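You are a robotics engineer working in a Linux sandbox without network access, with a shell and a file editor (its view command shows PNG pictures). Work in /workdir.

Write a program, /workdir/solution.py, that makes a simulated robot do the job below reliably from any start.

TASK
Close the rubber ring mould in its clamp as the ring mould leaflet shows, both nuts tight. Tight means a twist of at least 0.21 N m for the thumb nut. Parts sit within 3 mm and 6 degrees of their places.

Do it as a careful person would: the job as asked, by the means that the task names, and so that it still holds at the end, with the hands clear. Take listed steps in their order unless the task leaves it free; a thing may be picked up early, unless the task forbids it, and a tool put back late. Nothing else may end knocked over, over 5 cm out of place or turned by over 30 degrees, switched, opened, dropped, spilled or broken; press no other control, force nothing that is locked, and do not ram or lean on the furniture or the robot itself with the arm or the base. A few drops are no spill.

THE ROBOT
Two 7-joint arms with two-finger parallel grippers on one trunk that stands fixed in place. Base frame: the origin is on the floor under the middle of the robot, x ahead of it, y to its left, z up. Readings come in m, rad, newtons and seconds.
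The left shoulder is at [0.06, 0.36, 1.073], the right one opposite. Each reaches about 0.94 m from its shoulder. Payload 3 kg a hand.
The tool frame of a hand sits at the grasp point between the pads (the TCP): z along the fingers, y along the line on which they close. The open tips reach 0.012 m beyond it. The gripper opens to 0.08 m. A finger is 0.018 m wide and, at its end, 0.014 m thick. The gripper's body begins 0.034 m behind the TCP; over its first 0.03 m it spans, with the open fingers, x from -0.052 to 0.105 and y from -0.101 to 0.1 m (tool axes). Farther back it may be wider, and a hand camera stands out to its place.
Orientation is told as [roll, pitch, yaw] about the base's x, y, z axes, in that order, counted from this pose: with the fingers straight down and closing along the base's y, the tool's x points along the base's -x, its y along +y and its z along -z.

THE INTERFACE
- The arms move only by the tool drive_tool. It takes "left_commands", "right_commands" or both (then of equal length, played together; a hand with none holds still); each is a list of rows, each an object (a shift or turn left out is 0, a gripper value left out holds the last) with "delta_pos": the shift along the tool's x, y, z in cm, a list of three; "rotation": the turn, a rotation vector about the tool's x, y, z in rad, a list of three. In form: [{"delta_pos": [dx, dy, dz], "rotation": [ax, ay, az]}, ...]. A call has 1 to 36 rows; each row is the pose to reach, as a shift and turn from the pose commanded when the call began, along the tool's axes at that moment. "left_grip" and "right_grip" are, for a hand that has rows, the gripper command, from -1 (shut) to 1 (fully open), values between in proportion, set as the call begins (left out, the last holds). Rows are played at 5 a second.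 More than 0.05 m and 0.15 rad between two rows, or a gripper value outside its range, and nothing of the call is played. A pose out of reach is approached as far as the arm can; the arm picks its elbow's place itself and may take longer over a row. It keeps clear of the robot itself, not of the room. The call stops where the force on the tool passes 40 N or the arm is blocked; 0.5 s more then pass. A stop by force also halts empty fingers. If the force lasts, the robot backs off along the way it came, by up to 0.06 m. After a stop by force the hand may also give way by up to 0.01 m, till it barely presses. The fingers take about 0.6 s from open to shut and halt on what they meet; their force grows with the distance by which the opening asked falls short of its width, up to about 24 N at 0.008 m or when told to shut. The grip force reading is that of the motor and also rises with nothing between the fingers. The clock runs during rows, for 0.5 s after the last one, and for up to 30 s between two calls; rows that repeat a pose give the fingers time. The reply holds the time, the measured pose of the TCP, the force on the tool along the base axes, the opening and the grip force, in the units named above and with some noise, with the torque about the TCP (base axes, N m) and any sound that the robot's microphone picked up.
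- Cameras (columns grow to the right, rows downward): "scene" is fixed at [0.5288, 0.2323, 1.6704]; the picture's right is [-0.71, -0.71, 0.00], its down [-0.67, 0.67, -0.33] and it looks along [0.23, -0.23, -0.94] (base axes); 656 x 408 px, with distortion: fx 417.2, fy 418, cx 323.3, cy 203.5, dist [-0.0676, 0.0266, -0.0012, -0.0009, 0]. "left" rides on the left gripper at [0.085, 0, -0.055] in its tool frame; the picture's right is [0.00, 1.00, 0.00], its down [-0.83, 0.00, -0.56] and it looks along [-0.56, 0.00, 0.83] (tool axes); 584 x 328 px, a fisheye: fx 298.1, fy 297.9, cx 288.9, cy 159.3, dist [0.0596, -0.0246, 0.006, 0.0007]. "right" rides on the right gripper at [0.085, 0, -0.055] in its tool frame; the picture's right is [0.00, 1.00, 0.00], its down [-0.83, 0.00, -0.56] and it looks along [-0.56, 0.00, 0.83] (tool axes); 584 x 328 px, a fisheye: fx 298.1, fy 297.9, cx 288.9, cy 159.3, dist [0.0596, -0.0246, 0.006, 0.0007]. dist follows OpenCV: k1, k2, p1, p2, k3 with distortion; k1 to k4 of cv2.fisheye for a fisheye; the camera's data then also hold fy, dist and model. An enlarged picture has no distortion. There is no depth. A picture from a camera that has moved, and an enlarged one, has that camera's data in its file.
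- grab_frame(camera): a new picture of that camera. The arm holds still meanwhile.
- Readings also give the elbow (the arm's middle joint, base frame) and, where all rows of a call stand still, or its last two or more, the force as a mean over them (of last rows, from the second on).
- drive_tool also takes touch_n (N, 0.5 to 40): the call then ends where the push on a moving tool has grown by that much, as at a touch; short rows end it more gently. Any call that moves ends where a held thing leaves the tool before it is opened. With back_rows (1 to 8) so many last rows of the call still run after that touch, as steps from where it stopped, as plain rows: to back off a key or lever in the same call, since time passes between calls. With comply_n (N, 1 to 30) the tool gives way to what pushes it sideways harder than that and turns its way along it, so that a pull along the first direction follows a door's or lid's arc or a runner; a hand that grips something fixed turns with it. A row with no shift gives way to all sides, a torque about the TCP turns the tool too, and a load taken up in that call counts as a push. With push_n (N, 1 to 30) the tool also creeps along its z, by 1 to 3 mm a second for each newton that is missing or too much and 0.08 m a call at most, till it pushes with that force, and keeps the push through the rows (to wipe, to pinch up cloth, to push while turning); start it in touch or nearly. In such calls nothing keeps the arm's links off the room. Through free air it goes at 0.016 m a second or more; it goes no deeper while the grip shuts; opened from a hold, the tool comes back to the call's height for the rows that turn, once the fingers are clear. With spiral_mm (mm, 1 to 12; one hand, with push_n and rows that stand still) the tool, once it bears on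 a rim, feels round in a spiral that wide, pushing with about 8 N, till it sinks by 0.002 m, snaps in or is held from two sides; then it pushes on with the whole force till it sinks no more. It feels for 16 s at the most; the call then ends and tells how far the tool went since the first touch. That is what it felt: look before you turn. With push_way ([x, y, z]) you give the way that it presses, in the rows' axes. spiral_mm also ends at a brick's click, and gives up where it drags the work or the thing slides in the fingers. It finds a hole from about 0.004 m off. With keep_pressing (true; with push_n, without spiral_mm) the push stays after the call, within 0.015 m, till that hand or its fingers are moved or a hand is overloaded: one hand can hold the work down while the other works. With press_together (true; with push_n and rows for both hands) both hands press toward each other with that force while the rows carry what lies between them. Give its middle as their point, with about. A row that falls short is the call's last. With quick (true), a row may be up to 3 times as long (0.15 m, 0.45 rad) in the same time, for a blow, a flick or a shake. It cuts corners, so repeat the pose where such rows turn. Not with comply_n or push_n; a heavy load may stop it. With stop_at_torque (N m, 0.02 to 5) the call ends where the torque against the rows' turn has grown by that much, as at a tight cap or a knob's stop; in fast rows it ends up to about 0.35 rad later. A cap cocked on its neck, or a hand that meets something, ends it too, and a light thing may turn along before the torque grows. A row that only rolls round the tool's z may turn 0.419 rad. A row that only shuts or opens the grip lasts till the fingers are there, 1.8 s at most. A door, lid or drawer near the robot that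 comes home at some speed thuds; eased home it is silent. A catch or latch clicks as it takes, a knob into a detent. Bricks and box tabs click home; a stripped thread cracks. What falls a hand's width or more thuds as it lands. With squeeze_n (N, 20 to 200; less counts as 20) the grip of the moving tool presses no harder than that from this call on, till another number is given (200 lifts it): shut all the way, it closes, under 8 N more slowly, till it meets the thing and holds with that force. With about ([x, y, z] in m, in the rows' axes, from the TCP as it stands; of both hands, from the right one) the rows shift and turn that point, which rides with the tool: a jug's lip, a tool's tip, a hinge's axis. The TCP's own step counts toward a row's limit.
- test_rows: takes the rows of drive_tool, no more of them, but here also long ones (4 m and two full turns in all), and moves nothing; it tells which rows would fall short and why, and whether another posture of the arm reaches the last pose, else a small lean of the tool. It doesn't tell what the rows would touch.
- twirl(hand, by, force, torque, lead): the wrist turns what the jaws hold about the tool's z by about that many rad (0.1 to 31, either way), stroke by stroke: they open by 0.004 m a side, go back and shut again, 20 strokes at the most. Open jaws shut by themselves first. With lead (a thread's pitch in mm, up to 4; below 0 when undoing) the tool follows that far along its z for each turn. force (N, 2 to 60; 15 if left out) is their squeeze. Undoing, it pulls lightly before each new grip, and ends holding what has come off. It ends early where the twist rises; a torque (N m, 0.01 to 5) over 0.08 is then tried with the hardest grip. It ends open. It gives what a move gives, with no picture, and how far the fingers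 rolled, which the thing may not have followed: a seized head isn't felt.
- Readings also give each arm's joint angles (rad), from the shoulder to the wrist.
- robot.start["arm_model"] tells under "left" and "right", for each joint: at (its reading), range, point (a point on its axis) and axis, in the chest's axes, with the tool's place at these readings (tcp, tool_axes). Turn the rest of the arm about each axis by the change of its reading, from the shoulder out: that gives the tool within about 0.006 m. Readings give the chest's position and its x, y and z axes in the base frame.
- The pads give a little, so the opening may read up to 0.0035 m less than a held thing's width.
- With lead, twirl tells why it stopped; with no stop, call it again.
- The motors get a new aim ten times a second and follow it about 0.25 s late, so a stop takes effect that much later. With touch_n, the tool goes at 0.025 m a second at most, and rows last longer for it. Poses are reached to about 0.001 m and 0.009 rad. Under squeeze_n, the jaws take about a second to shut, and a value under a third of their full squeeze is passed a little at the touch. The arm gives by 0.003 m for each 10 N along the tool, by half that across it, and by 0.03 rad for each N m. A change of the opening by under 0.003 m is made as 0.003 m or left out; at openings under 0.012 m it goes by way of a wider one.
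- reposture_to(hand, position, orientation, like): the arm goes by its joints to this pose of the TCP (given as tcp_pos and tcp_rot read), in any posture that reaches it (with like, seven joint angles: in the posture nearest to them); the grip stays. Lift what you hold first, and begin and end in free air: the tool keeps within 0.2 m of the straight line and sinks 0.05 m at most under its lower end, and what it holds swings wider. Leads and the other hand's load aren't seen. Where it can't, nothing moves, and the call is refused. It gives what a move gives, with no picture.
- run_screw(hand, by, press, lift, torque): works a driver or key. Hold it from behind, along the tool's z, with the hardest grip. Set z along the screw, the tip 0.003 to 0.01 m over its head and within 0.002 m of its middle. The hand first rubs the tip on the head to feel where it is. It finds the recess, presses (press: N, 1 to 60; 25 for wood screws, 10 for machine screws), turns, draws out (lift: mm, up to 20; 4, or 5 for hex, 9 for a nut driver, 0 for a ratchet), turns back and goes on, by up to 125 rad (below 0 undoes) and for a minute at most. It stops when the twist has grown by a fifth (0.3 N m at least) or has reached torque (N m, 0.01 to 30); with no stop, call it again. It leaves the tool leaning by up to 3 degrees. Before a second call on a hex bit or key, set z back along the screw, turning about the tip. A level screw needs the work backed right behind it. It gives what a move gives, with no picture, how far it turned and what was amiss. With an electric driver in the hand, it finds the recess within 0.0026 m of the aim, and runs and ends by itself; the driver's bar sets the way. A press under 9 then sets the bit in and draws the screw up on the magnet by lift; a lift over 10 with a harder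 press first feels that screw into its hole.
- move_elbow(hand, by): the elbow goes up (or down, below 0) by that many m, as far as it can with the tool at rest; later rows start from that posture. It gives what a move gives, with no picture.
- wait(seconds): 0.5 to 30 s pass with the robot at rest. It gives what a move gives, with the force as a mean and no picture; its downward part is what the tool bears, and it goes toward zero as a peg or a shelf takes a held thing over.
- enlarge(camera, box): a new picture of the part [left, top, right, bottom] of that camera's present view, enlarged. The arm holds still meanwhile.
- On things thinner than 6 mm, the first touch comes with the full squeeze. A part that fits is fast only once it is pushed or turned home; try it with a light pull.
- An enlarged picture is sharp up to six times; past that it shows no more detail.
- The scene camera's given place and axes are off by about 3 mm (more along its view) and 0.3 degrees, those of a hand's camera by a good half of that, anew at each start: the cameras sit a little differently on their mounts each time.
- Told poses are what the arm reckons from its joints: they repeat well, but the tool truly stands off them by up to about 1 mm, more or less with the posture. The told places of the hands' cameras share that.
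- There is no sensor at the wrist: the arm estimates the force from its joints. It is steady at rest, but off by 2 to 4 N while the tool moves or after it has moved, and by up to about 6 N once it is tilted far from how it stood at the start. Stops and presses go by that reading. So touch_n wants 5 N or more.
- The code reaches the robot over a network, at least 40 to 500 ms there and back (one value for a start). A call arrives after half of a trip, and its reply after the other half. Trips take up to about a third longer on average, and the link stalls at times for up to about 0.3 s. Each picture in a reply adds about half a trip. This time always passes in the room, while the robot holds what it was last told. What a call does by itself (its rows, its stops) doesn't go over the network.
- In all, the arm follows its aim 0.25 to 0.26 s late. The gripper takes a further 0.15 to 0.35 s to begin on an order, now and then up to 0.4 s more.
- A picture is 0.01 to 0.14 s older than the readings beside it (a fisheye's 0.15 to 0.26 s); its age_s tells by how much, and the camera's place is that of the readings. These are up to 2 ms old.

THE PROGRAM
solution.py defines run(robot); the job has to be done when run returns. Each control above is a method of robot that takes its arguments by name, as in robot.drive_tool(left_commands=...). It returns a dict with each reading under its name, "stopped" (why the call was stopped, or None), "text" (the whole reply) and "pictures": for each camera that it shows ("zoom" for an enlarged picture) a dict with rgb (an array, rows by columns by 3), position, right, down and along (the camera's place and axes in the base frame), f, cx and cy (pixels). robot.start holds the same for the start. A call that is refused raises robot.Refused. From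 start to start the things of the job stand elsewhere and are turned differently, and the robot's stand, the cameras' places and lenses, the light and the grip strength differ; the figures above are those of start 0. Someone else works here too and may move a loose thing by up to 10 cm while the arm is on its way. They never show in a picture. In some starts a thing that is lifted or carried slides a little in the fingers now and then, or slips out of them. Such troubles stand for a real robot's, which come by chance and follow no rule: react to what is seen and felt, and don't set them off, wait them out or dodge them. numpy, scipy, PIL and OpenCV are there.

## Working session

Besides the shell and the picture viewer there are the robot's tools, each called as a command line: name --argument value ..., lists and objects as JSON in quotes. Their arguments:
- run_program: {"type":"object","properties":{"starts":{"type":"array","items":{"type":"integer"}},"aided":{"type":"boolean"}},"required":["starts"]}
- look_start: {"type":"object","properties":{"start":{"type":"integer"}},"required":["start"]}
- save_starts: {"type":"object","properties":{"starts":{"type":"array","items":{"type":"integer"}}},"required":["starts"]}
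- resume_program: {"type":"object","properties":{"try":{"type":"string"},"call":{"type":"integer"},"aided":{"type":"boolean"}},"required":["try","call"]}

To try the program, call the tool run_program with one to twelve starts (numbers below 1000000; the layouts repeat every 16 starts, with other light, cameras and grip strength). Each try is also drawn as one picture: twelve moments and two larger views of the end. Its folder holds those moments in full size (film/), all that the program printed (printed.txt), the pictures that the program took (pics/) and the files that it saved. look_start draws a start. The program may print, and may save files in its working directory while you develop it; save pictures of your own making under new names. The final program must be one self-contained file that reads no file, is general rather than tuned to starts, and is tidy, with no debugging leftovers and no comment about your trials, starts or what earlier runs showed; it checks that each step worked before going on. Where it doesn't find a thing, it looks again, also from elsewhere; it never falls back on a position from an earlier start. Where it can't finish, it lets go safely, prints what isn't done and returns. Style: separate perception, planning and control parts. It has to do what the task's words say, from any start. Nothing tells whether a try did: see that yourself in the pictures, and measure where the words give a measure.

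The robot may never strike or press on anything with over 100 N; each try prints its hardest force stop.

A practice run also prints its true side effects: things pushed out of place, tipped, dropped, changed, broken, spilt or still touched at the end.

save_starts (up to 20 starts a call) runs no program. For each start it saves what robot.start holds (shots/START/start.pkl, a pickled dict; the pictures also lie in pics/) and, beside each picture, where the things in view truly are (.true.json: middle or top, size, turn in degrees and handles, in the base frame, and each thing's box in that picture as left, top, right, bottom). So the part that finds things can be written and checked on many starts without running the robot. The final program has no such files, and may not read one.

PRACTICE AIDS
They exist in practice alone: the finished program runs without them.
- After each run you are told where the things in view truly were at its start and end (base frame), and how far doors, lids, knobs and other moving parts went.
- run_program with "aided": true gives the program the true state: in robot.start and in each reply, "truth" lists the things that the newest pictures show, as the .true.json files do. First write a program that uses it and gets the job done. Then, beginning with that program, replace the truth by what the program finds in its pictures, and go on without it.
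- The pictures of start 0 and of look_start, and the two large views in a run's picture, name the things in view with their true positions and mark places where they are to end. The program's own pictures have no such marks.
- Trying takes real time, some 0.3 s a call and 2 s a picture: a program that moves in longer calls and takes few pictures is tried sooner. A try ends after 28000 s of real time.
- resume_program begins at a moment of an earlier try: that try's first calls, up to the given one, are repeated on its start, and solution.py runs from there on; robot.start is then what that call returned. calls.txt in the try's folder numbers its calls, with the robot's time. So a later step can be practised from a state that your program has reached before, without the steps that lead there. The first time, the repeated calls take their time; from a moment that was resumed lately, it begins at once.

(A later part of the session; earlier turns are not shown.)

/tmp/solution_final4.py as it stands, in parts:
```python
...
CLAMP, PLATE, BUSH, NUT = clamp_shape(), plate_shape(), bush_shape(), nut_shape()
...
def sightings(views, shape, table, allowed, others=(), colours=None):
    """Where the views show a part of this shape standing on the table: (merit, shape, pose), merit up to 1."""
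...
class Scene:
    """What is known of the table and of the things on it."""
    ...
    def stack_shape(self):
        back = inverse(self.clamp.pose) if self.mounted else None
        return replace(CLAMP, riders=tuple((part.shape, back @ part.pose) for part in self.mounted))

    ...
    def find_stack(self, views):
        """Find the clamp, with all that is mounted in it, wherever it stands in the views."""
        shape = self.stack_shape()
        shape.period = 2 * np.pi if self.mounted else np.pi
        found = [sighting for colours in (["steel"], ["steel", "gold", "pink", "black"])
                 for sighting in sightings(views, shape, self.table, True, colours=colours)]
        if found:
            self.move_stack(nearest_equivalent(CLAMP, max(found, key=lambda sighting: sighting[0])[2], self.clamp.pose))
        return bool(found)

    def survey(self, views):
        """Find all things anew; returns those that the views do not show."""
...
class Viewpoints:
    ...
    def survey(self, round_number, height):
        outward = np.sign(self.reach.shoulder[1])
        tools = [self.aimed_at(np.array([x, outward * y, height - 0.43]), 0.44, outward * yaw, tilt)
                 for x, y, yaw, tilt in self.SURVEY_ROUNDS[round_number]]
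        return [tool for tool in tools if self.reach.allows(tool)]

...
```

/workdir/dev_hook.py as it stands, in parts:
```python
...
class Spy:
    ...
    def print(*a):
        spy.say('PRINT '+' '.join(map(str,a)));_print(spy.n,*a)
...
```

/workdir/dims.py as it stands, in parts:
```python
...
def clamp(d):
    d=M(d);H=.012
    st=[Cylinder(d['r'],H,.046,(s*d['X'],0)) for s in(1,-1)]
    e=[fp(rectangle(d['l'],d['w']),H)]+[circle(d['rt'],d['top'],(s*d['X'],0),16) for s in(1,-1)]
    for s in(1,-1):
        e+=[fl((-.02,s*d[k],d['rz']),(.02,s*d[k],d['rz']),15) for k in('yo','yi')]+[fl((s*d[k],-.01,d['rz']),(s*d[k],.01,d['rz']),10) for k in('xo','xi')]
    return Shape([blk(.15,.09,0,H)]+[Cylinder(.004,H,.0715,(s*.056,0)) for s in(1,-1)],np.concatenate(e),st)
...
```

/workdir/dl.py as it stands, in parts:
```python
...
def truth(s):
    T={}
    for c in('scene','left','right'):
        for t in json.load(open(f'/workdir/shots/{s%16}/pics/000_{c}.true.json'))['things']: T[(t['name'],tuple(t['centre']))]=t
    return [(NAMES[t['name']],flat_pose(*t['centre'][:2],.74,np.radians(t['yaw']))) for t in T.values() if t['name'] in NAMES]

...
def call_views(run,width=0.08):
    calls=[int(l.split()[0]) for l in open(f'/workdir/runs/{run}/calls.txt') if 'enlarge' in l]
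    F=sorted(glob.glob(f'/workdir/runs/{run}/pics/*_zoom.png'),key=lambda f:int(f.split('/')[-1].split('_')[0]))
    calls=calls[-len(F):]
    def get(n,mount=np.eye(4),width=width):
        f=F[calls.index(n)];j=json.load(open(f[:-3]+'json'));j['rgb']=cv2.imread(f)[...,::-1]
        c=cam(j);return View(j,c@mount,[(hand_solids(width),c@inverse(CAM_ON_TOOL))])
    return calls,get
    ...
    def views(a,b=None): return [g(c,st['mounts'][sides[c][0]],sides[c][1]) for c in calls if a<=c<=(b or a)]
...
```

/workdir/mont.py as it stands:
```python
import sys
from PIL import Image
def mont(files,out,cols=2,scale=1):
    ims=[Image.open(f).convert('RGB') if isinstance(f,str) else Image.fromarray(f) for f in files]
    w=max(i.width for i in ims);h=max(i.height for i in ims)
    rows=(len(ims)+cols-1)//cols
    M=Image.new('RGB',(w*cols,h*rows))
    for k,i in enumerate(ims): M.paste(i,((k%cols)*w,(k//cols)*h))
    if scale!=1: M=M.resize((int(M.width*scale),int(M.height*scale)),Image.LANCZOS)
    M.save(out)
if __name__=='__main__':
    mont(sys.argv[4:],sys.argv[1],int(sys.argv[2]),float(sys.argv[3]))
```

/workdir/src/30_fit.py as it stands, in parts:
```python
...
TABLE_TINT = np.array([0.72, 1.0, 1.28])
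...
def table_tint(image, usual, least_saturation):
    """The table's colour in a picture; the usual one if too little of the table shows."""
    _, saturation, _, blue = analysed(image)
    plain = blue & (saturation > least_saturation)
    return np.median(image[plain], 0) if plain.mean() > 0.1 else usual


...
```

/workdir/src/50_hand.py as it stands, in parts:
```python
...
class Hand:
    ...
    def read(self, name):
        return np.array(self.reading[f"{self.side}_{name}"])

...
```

```bash
cd /workdir; cat > /tmp/t9.py <<'E'
exec(open('/workdir/dl.py').read())
import sys
for run in sys.argv[1:]:
    t=time.time()
    calls,g=call_views(run)
    V=[g(c) for c in calls[:4]]
    tints={s:table_tint(cv2.imread(f'/workdir/runs/{run}/pics/000_{s}.png')[...,::-1],TABLE_TINT,0.0) for s in('left','right')}
    for v,s in zip(V,['right']*2+['left']*2): v.usual_tint=tints[s]
    sc=Scene();m=[t.name for t in sc.survey(V)]
    true=[p for sh,p in truth(int(run.split('start')[1])) if sh is CLAMP][0]
    S=[(round(s[0],2),int(1e3*np.linalg.norm(s[2][:2,3]-true[:2,3]))) for col in (['steel'],['steel','gold','pink','black']) for s in sightings(V,CLAMP,sc.table,True,colours=col)]
    print(run,m,round(sc.table,4),[(float(a),b) for a,b in S],round(time.time()-t),flush=True)
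E
export OMP_NUM_THREADS=1
A=$(cd runs; ls -d 085_start194 *_start109 *_start126 *_start112 *_start91 085_start19[2356789]); B=$(cd runs; ls -d 084_start* *_start149 *_start121 *_start180)
(timeout 200 python /tmp/t9.py 085_start194 $A > /tmp/a.txt 2>&1 &  timeout 200 python /tmp/t9.py $B > /tmp/b.txt 2>&1; wait); cat /tmp/a.txt /tmp/b.txt
```

```text
085_start194 [] 0.7378 [(0.88, 2), (0.88, 2), (0.31, 317)] 11
039_start91 [] 0.7383 [(0.82, 1), (0.81, 1)] 10
045_start109 [] 0.7377 [(0.81, 1), (0.81, 1)] 10
045_start112 [] 0.7387 [(0.8, 1), (0.82, 0)] 11
[ WARN:0@42.262] global loadsave.cpp:275 findDecoder imread_('/workdir/runs/046_start109/pics/000_left.png'): can't open/read file: check file path/integrity
Traceback (most recent call last):
  File "/tmp/t9.py", line 7, in <module>
    tints={s:table_tint(cv2.imread(f'/workdir/runs/{run}/pics/000_{s}.png')[...,::-1],TABLE_TINT,0.0) for s in('left','right')}
                        ~~~~~~~~~~~~~~~~~~~~~~~~~~~~~~~~~~~~~~~~~~~~~~~~~~~^^^^^^^^^^
TypeError: 'NoneType' object is not subscriptable
048_start121 [] 0.74 [(0.81, 3), (0.8, 3)] 11
050_start149 [] 0.741 [(0.66, 2), (0.76, 1)] 10
074_start180 [] 0.7391 [(0.82, 1), (0.81, 1)] 10
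084_start184 [] 0.742 [(0.76, 1), (0.76, 1)] 10
084_start185 [] 0.7409 [(0.8, 4), (0.79, 4)] 10
084_start186 [] 0.7375 [(0.9, 1), (0.9, 1)] 10
084_start187 [] 0.74 [(0.86, 0), (0.86, 0)] 10
084_start188 [] 0.7404 [(0.77, 0), (0.75, 0)] 10
084_start189 [] 0.7444 [(0.9, 1), (0.9, 1)] 10
084_start190 [] 0.7402 [(0.82, 2), (0.83, 2)] 10
084_start191 [] 0.7404 [(0.78, 0), (0.78, 0)] 10
```

```bash
cd /workdir; sed -n 140,509p src/60_job.py
```

```text
        for spot in self.scene.likely_spots(part):
            terrain = self.terrain()
            rounds = {side: hand.viewpoints.all_round(spot, 0.24, terrain) for side, hand in self.hands.items()}
            side = max(rounds, key=lambda side: len(rounds[side]) - np.linalg.norm(spot - self.hands[side].reach.shoulder))
            if len(rounds[side]) > 1 and self.scene.find_astray(part, self.look_from(side, rounds[side]), spot):
                return True
        return False

    def look_closer(self):
        """Look where the survey cannot tell: in the place of the next part, at toppled brass, and for parts gone astray."""
        scene = self.scene
        thing, place = next((step for step in assembly_steps(scene) if step[0] not in scene.mounted), (None, None))
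        if thing and self.label_known and (hand := self.bring_camera(place.pose[:3, 3])):
            sighted, view = thing.pose, self.look_at_stack(hand, may_be_covered=True)
            if not scene.find_in_place(thing, place, view, self.SEATED):
                thing.pose = sighted
        for spot in next((scene.leads[part.shape] for part in scene.missing if part.shape.is_round), ()):
            for suspect in [part for part in scene.missing if part.shape.is_round][:1]:
                self.look_for_brass(spot, suspect)
        for part in scene.loose:
            if part.pose is None or part.lost_at is not None:
                self.search_for(part)

    def read_label(self):
        """Turn the clamp's frame so that the sprue comes to lie at the side with the label."""
        clamp, shares = self.scene.clamp, {}
        for side in (-1, 1):
            plain = any(share is not None and abs(share - 0.5) > 0.42 for share in shares.values())
            if not plain and (hand := self.bring_camera(transform(clamp.pose, (0, side * 0.03, 6 * MM)), side * clamp.pose[:3, 1])):
                shares[side] = self.scene.label_share(self.look_at_stack(hand), side)
        if all(share is None for share in shares.values()):
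            raise Lost("neither long side of the clamp could be seen")
        front, back = (0.55 if shares.get(side) is None else shares[side] for side in (-1, 1))
        if back > front:
            clamp.pose = clamp.pose @ flat_pose(yaw=np.pi)
        self.label_known = True

    def look_before_touching(self, hand, thing, tool, opening):
        """Hover over the tool pose and find the thing again; returns the tool pose to suit."""
        before, margin = thing.pose, 13 * MM if thing.shape.is_round else 4 * MM
        hand.travel(raised(tool, HOVER + (0.035 if thing is self.scene.clamp else 0.0)), self.terrain(), opening)
        if thing is self.scene.clamp:
            self.look_at_stack(hand)
        elif not self.scene.update_loose(thing, hand.look(corners_of((thing.shape.padded(margin), before)))):
            raise Lost(f"the {thing.name} is not where it was")
        if thing.pose is None or not is_near(thing.pose, before, 10 * MM, 0.3):
            raise Outdated(f"the {thing.name} lies otherwise than was planned for")
        return thing.pose @ inverse(before) @ tool

    # ---- handling ----

    def come_down(self, hand, thing, tool):
        """Lower the fingers beside the thing, feeling for anything in the way."""
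        height = max(thing.shape.height - (TIP_HEIGHTS[thing.shape] if thing.stands else 0.0), 6 * MM) + self.STAND_OFF
        way = unit(tool[2, 1] * tool[:3, 1] - UP)
        if hand.feel_down(shifted(tool, -height * way), height, way=way) and hand.pose[2, 3] - tool[2, 3] > 2 * MM:
            raise Lost(f"the fingers came down on something at the {thing.name}")

    def drag(self, drag):
        hand, thing = self.take_hand(drag.side), drag.thing
        self.come_down(hand, thing, self.look_before_touching(hand, thing, drag.start, drag.opening))
        hand.feel_down(hand.pose, np.linalg.norm(drag.shift) + FINGER_GAP, self.DRAGGING_FORCE, way=unit(drag.shift))
        hand.follow([shifted(hand.pose, -FINGER_GAP * unit(drag.shift))])
        hand.rise(HOVER)
        self.scene.put(thing, shifted(thing.pose, drag.shift))
        self.find_again(thing, lean_of(thing.pose) < 0.05)

    def pick(self, hand, move):
        thing = move.thing
        self.come_down(hand, thing, self.look_before_touching(hand, thing, thing.pose @ move.grip, opening_for(move.shape)))
        load_pose = inverse(move.grip)
        load_pose[[0, 2], 3] = (inverse(hand.pose) @ thing.pose)[[0, 2], 3]
        hand.grip(move.shape, load_pose)
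        self.scene.held, self.picked_at = thing, hand.pose

    def over(self, hand, place, height):
        """The tool's pose at which its load is so high above the place."""
        return raised(place.pose, height) @ inverse(hand.load_pose)

    def measure_load(self, hand, place):
        """Measure in one picture how the load sits in the fingers and where its place is."""
        solids = hand.load.padded(4 * MM)
        view = hand.look(corners_of((solids, hand.pose @ hand.load_pose), (solids, place.pose)))
        if not hand.refit_load(view, self.scene.bodies_near(place.pose[:3, 3])):
            raise Trouble(f"the {hand.load.name} has shifted in the fingers")
        if place.host and self.scene.mounted:
            self.scene.update_stack(view, IN_STACK, 2 * MM)

    def line_up(self, hand, place):
        """Bring the load above where it enters its place, with a look at the clamp on the way."""
        hand.rise(15 * MM)
        if place.host:
            terrain = self.terrain()
            hand.travel(hand.viewpoints.of_stack(self.scene, self.over(hand, place, 0.0), terrain, hand.skin, hand.blockers), terrain)
            self.look_at_stack(hand)
        hand.travel(self.over(hand, place, place.entry + 15 * MM), self.terrain())
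        if place.host or not hand.load.is_round:
            self.measure_load(hand, place)

    def gap_left(self, hand, place):
        return hand.load.gap_under(hand.pose @ hand.load_pose, place.pose)

    def is_home(self, hand, place):
        self.measure_load(hand, place)
        return self.gap_left(hand, place) < max(self.SEATED, place.loose_fit, place.push_fit)

    def pressed_home(self, hand, place, force, **options):
        hand.press(force, **options)
        return self.is_home(hand, place)

    def push_home(self, hand, place):
        """Lower the load into its place; where it catches, feel round for the way in or try a little to the side."""
        height = place.entry + self.STAND_OFF
        for shift in self.SIDE_STEPS:
            aside = replace(place, offset=place.offset @ flat_pose(*np.multiply(shift, MM)))
            hand.feel_down(self.over(hand, aside, height), height + (-1 * MM if place.loose_fit else 4 * MM))
            if place.host is None or (place.loose_fit and self.is_home(hand, place)) or self.pressed_home(hand, place, 12.0):
                return
            if not hand.load.soft and self.pressed_home(hand, place, 14.0, spiral_mm=3):
                return
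            if self.gap_left(hand, place) < place.entry - 1.2 * MM and self.pressed_home(hand, place, 22.0, wiggle=hand.load.soft * MM):
                return
            hand.rise(height + 6 * MM - self.gap_left(hand, place))
        raise Trouble(f"the {hand.load.name} does not go home")

    def hover_to_push(self, thing, spot):
        """Bring shut fingers above a spot of a mounted part; returns the hand and its pose with the tips on that spot."""
        side, tool = self.planner.push_at(thing, spot, self.working_side)
        hand = self.take_hand(side)
        hand.travel(raised(tool, HOVER), self.terrain(), 0.0)
        return hand, tool

    def press_from_above(self, thing, place, wiggle):
        """Push a part that stands in its seat fully home, drawing its top upright; returns the gap that is felt to be left."""
        top, wanted = (transform(pose, UP * thing.shape.height) for pose in (thing.pose, place.pose))
        hand, tool = self.hover_to_push(thing, np.append(top[:2], wanted[2]))
        hand.feel_down(raised(tool, place.push_fit + 3 * MM), place.push_fit + 16 * MM, self.FIRM_PUSH, 1 * MM)
        if hand.pose[2, 3] - tool[2, 3] + self.PAD_GIVE > self.FULLY_SEATED:
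            hand.press(self.FIRM_PUSH, wiggle, (wanted - top) * (1, 1, 0))
        gap = hand.pose[2, 3] - tool[2, 3] + self.PAD_GIVE
        hand.rise(HOVER)
        return gap

    def seat_firmly(self, thing, place):
        """Press the part in until it both feels and looks to be home."""
        for tolerance, wiggle in ((self.FULLY_SEATED, 1 * MM), (self.FULLY_SEATED, 2 * MM), (self.SEATED, 3 * MM)):
            felt_home = self.press_from_above(thing, place, wiggle) < tolerance
            self.check_in_place(thing, place, tolerance)
            if thing in self.scene.mounted:
                if felt_home:
                    return
                self.scene.mounted.remove(thing)

    def level_plate(self):
        """Push the plate, which has wedged on its studs, back down; where it hangs on, work it to and fro."""
        scene, plate = self.scene, self.scene.plate
        high_side = 25 * MM * np.clip(plate.pose[2, 0] / 0.05, -1, 1)
        hand, tool = self.hover_to_push(plate, transform(scene.plate_seat, (high_side, 0.0, PLATE_HEIGHT)))
        height = PLATE.gap_under(plate.pose, scene.plate_seat) + self.STAND_OFF
        hand.feel_down(raised(tool, height), height - 1 * MM, self.DRAGGING_FORCE, 1.5 * MM)
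        if hand.pose[2, 3] - tool[2, 3] > scene.PLATE_PLAY:
            hand.press(self.LIGHT_PUSH, 2.5 * MM, (scene.clamp.position - plate.position) * (1, 1, 0))
        hand.rise(HOVER)
        self.planner.note_failure(hand.side, [tool])
        plate.pose, self.nuts_tight = scene.plate_seat, False
        self.look_at_stack(hand)

    def let_go(self, hand, move, pose):
        hand.open_to(opening_for(move.shape))
        self.scene.put(move.thing, pose)
        self.scene.held = None
        hand.rise(HOVER)

    def slide(self, move):
        """Slide the clamp slowly along the table; it may lag behind the fingers, so all is looked over afterwards."""
        hand, clamp = self.take_hand(move.side), move.thing
        self.pick(hand, move)
        grip, hand.load = inverse(clamp.pose) @ hand.pose, None
        try:
            hand.follow([pose @ grip for pose in sweep(clamp.pose, move.place.pose, 1.3 * MM, 0.015)])
        finally:
            self.let_go(hand, move, levelled(hand.pose @ inverse(grip)))
        self.take_stock()

    def carry_out(self, move):
        hand, thing, place, was_level = self.take_hand(move.side), move.thing, move.place, lean_of(move.thing.pose) < 0.05
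        self.pick(hand, move)
        self.line_up(hand, place)
        self.push_home(hand, place)
        self.let_go(hand, move, place.pose)
        if place.push_fit:
            self.seat_firmly(thing, place)
        elif place.host:
            self.check_in_place(thing, place, self.SEATED)
        else:
            self.find_again(thing, was_level)

    def find_again(self, thing, was_level):
        """Look for a thing that was left on the table, if it may have rolled or settled."""
        found = self.look_for_brass(thing.position, thing) if thing.shape.is_round else was_level
        if not (found or self.search_for(thing)):
            raise Lost(f"the {thing.name} is not where it was left")

    def check_in_place(self, thing, place, tolerance):
        """Make sure that a part has stayed in its place, if need be from a second viewpoint."""
        hand = self.hands[self.working_side]
        if not self.scene.find_in_place(thing, place, self.look_at_stack(hand), tolerance):
            hand = self.bring_camera(place.pose[:3, 3]) or hand
            if not self.scene.find_in_place(thing, place, self.look_at_stack(hand), tolerance):
                raise Lost(f"the {thing.name} has not stayed in its place")

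    # ---- the nuts ----

    def look_at_nut(self, nut):
        """Hover over a nut on its stud and measure it; returns the hand that is to turn it."""
        side, tool = self.planner.nut_grip(nut, self.working_side)
        hand = self.take_hand(side)
        hand.travel(raised(tool, HOVER), self.terrain(), NUT.width + 4 * FINGER_GAP)
        if not self.scene.update_nut(nut, self.look_at_stack(hand)):
            self.scene.mounted.remove(nut)
            raise Lost("a nut is not on its stud")
        return hand

    def turn_nut(self, hand, nut, travel, torque):
        """Turn the nut down by the travel at the most; returns whether the twist rose to the torque."""
        yaw = yaw_of(nut.pose) + np.pi / 12
        yaw += np.round(wrapped(yaw_of(hand.pose @ make_pose(axes=FINGERS_DOWN)) - yaw) / NUT.period) * NUT.period
        self.come_down(hand, nut, flat_pose(*nut.position) @ grip_pose(NUT, yaw))
        height = hand.pose[2, 3]
        rose = hand.twirl(2 * np.pi * travel / THREAD_PITCH, torque)
        nut.pose = raised(nut.pose, min(max(hand.pose[2, 3] - height, -self.scene.play_under(nut)), 0.0))
        hand.rise(HOVER)
        return rose

    def run_down(self, nut):
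        """Run the nut down to just above the plate, which it would tip if it bore on it alone; returns the hand over it."""
        for _ in range(4):
            hand = self.look_at_nut(nut)
            if self.scene.play_under(nut) < 2 * self.NUT_PLAY:
                return hand
            self.turn_nut(hand, nut, self.scene.play_under(nut) - self.NUT_PLAY, self.RUNNING_TORQUE)
        raise Trouble("a nut does not run down")

    def tighten(self, nut, torque):
        """Turn the nut until its twist reaches the torque or, where the fingers slip first, one that is still ample."""
        for asked in (torque, *[self.LEAST_TORQUE] * 3):
            hand = self.look_at_nut(nut)
            if self.turn_nut(hand, nut, max(self.scene.play_under(nut), 0.0) + self.NUT_PLAY, min(asked, torque)):
                return
        raise Trouble("a nut does not come tight")

    def wring(self, nut):
        """Turn the nut on, past any rough spot, until the hardest grip slips round it."""
        for _ in range(4):
            hand = self.look_at_nut(nut)
            tool, angle = self.planner.wringing_stroke(hand.side, nut)
            hand.travel(raised(tool, HOVER), self.terrain())
            self.come_down(hand, nut, tool)
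            slipped = hand.wring(angle)
            hand.rise(HOVER)
            if slipped:
                return
        raise Trouble("a nut does not come tight")

    def fasten(self):
        """Run both nuts down, tighten them by turns so that the plate stays level, and try the twist of each."""
        first, second = self.scene.nuts
        self.run_down(second)
        hand = self.run_down(first)
        self.turn_nut(hand, first, self.scene.play_under(first) + 0.2 * MM, self.RUNNING_TORQUE)
        self.tighten(second, self.SNUG_TORQUE)
        for nut in (second, first) * self.WRINGING_ROUNDS:
            self.wring(nut)
        for nut in (second, first):
            self.tighten(nut, self.FULL_TORQUE)
        self.look_at_nut(first)
        if max(map(self.scene.play_under, self.scene.nuts)) > 2 * self.NUT_PLAY:
            raise Trouble("a nut has jammed above the plate")
        self.nuts_tight = True

    # ---- the whole job ----

    def rise_clear(self, hand):
        hand.rise(max(self.scene.table + self.SAFE_HEIGHT + FINGER_TIP - hand.pose[2, 3], 0.0) + (30 * MM if hand.load else 5 * MM))

    def put_back(self, hand):
        """Take the load back to where it was picked up, high enough to pass over anything."""
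        self.rise_clear(hand)
        hand.travel(raised(self.picked_at, HOVER + 25 * MM), self.terrain())
        hand.feel_down(hand.pose, HOVER + 35 * MM)

    def get_clear(self, put_back=True):
        """Put down what is held, and lift the open hands above all things."""
        for hand in self.hands.values():
            if hand.load and put_back:
                self.put_back(hand)
            if hand.load or (self.scene.table and hand.pose[2, 3] < self.scene.table + self.SAFE_HEIGHT + FINGER_TIP):
                hand.open_to(min(hand.opening + 2 * FINGER_GAP, FULL_OPENING))
                self.rise_clear(hand)
        self.scene.held = None

    def take_stock(self):
        self.get_clear()
        self.survey()
        if not self.calibrated:
            self.calibrate_cameras()
        self.look_closer()

    def make_move(self, move):
        tools = move.tools
        try:
            (self.drag if isinstance(move, Drag) else self.slide if move.slides else self.carry_out)(move)
        except Outdated as change:
            print(f"Planning anew: {change}.")
        except Trouble:
            self.planner.note_failure(move.side, tools)
            move.thing.lost_at = self.hands[move.side].pose[:3, 3]
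            raise

    def assemble(self):
        for _ in range(self.MOVES_ALLOWED):
            if self.scene.plate_is_wedged:
                self.level_plate()
            if all(nut in self.scene.mounted for nut in self.scene.nuts) and not self.nuts_tight:
                self.fasten()
            if not self.left_to_do():
                return
            move = self.planner.clamp_move()
            if move is None and not self.label_known:
                self.read_label()
            self.make_move(move or self.planner.next_move())

    def withdraw(self):
        """Leave the table with empty hands."""
        for _ in range(3):
            with self.surviving():
                self.get_clear()
                for hand in self.hands.values():
                    self.park(hand)
                return
        for hand in self.hands.values():
            if hand.load:
                with self.surviving():
                    hand.feel_down(hand.pose, hand.pose[2, 3] - self.scene.table)
                    self.get_clear(put_back=False)

    @contextmanager
    def surviving(self):
        """Whatever goes wrong inside is reported, and the program goes on so as to get the hands clear."""
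        try:
            yield
        except Exception as trouble:
            print(f"Set back: {trouble}.")

    def left_to_do(self):
        steps = [f"the {part.name} is not in its place" for part in self.scene.parts if part not in self.scene.mounted]
        return steps + ([] if self.nuts_tight else ["the nuts are not tight"])

    def run(self):
        for _ in range(self.TROUBLES_ALLOWED):
            if self.left_to_do():
                with self.surviving():
                    self.take_stock()
                    self.assemble()
        self.withdraw()
        print(f"Not done: {'; '.join(self.left_to_do())}." if self.left_to_do() else "The mould is closed and both nuts are tight.")


def run(robot):
    Job(robot).run()
```

```bash
cd /workdir; python - <<'E'
p='src/38_scene.py';s=open(p).read()
old='''        """Find the clamp, with all that is mounted in it, wherever it stands in the views."""
        shape = self.stack_shape()
        shape.period = 2 * np.pi if self.mounted else np.pi
        found = [sighting for colours in (["steel"], ["steel", "gold", "pink", "black"])
                 for sighting in sightings(views, shape, self.table, True, colours=colours)]
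'''
new='''        """Find the clamp, with all that is mounted in it, wherever it stands in the views; at first it has to show plainly."""
        shape, least = self.stack_shape(), self.PLAIN_MERIT if self.clamp.pose is None else 0.0
        shape.period = 2 * np.pi if self.mounted else np.pi
        found = [sighting for colours in (["steel"], ["steel", "gold", "pink", "black"])
                 for sighting in sightings(views, shape, self.table, True, colours=colours) if sighting[0] > least]
'''
assert old in s
open(p,'w').write(s.replace(old,new))
E
./build.sh final; md5sum solution.py; cp solution.py /tmp/solution_final5.py; rm -rf /tmp/src_final5; cp -r src /tmp/src_final5; diff /tmp/solution_final4.py solution.py; python -m pyflakes solution.py 2>&1 | head; timeout 60 python /tmp/t9.py 085_start194
```

```text
053ac91709d698e26828046963eeda21  solution.py
388a389,404
> TABLE_TINT = np.array([0.72, 1.0, 1.28])
> 
> 
> def analysed(image):
>     """A picture's hue, saturation and value, and where it is blue."""
>     hue, saturation, value = np.moveaxis(cv2.cvtColor(image.astype(np.float32) / 255, cv2.COLOR_RGB2HSV), -1, 0)
>     return hue, saturation, value, (hue > 190) & (hue < 240) & (saturation > 0.22)
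> 
> 
> def table_tint(image, usual, least_saturation):
>     """The table's colour in a picture; the usual one if too little of the table shows."""
>     _, saturation, _, blue = analysed(image)
>     plain = blue & (saturation > least_saturation)
>     return np.median(image[plain], 0) if plain.mean() > 0.1 else usual
> 
> 
390c406
<     """An undistorted picture, the camera's pose, and the things that may stand in its way."""
---
>     """An undistorted picture, the camera's pose, the things that may stand in its way, and how that camera shows the table."""
392c408
<     TABLE_TINT, GLARE = np.array([0.72, 1.0, 1.28]), 0.93
---
>     GLARE = 0.93
394c410
<     def __init__(self, picture, camera, blockers=()):
---
>     def __init__(self, picture, camera, blockers=(), usual_tint=TABLE_TINT):
399c415
<         self.camera, self.blockers = camera, list(blockers)
---
>         self.camera, self.blockers, self.usual_tint = camera, list(blockers), usual_tint
463,470c479,480
<         def analysed(image):
<             hue, saturation, value = np.moveaxis(cv2.cvtColor(image / 255, cv2.COLOR_RGB2HSV), -1, 0)
<             return hue, saturation, value, (hue > 190) & (hue < 240) & (saturation > 0.22)
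< 
<         _, saturation, _, blue = analysed(self.image)
<         plain = blue & (saturation > 0.3)
<         tint = np.median(self.image[plain], 0) if plain.mean() > 0.1 else self.TABLE_TINT
<         gains = np.clip(self.TABLE_TINT * tint.mean() / tint, 0.85, 1.18).astype(np.float32)
---
>         tint = table_tint(self.image, self.usual_tint, min(0.3, 0.75 * np.ptp(self.usual_tint) / self.usual_tint.max()))
>         gains = np.clip(TABLE_TINT * tint.mean() / tint, 0.85, 1.18).astype(np.float32)
1063,1064c1073,1074
<         """Find the clamp, with all that is mounted in it, wherever it stands in the views."""
<         shape = self.stack_shape()
---
>         """Find the clamp, with all that is mounted in it, wherever it stands in the views; at first it has to show plainly."""
>         shape, least = self.stack_shape(), self.PLAIN_MERIT if self.clamp.pose is None else 0.0
1067c1077
<                  for sighting in sightings(views, shape, self.table, True, colours=colours)]
---
>                  for sighting in sightings(views, shape, self.table, True, colours=colours) if sighting[0] > least]
1963a1974
>         self.tint = table_tint(np.asarray(self.lens["rgb"]), TABLE_TINT, 0.0)
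2122c2133,2134
<         return View(picture, camera_pose(picture) @ self.mount_error, [(solids, self.pose @ pose) for solids, pose in self.blockers])
---
>         blockers = [(solids, self.pose @ pose) for solids, pose in self.blockers]
>         return View(picture, camera_pose(picture) @ self.mount_error, blockers, self.tint)
python3.13: No module named pyflakes
085_start194 [] 0.7378 [(0.88, 2), (0.88, 2), (0.31, 317)] 10
```

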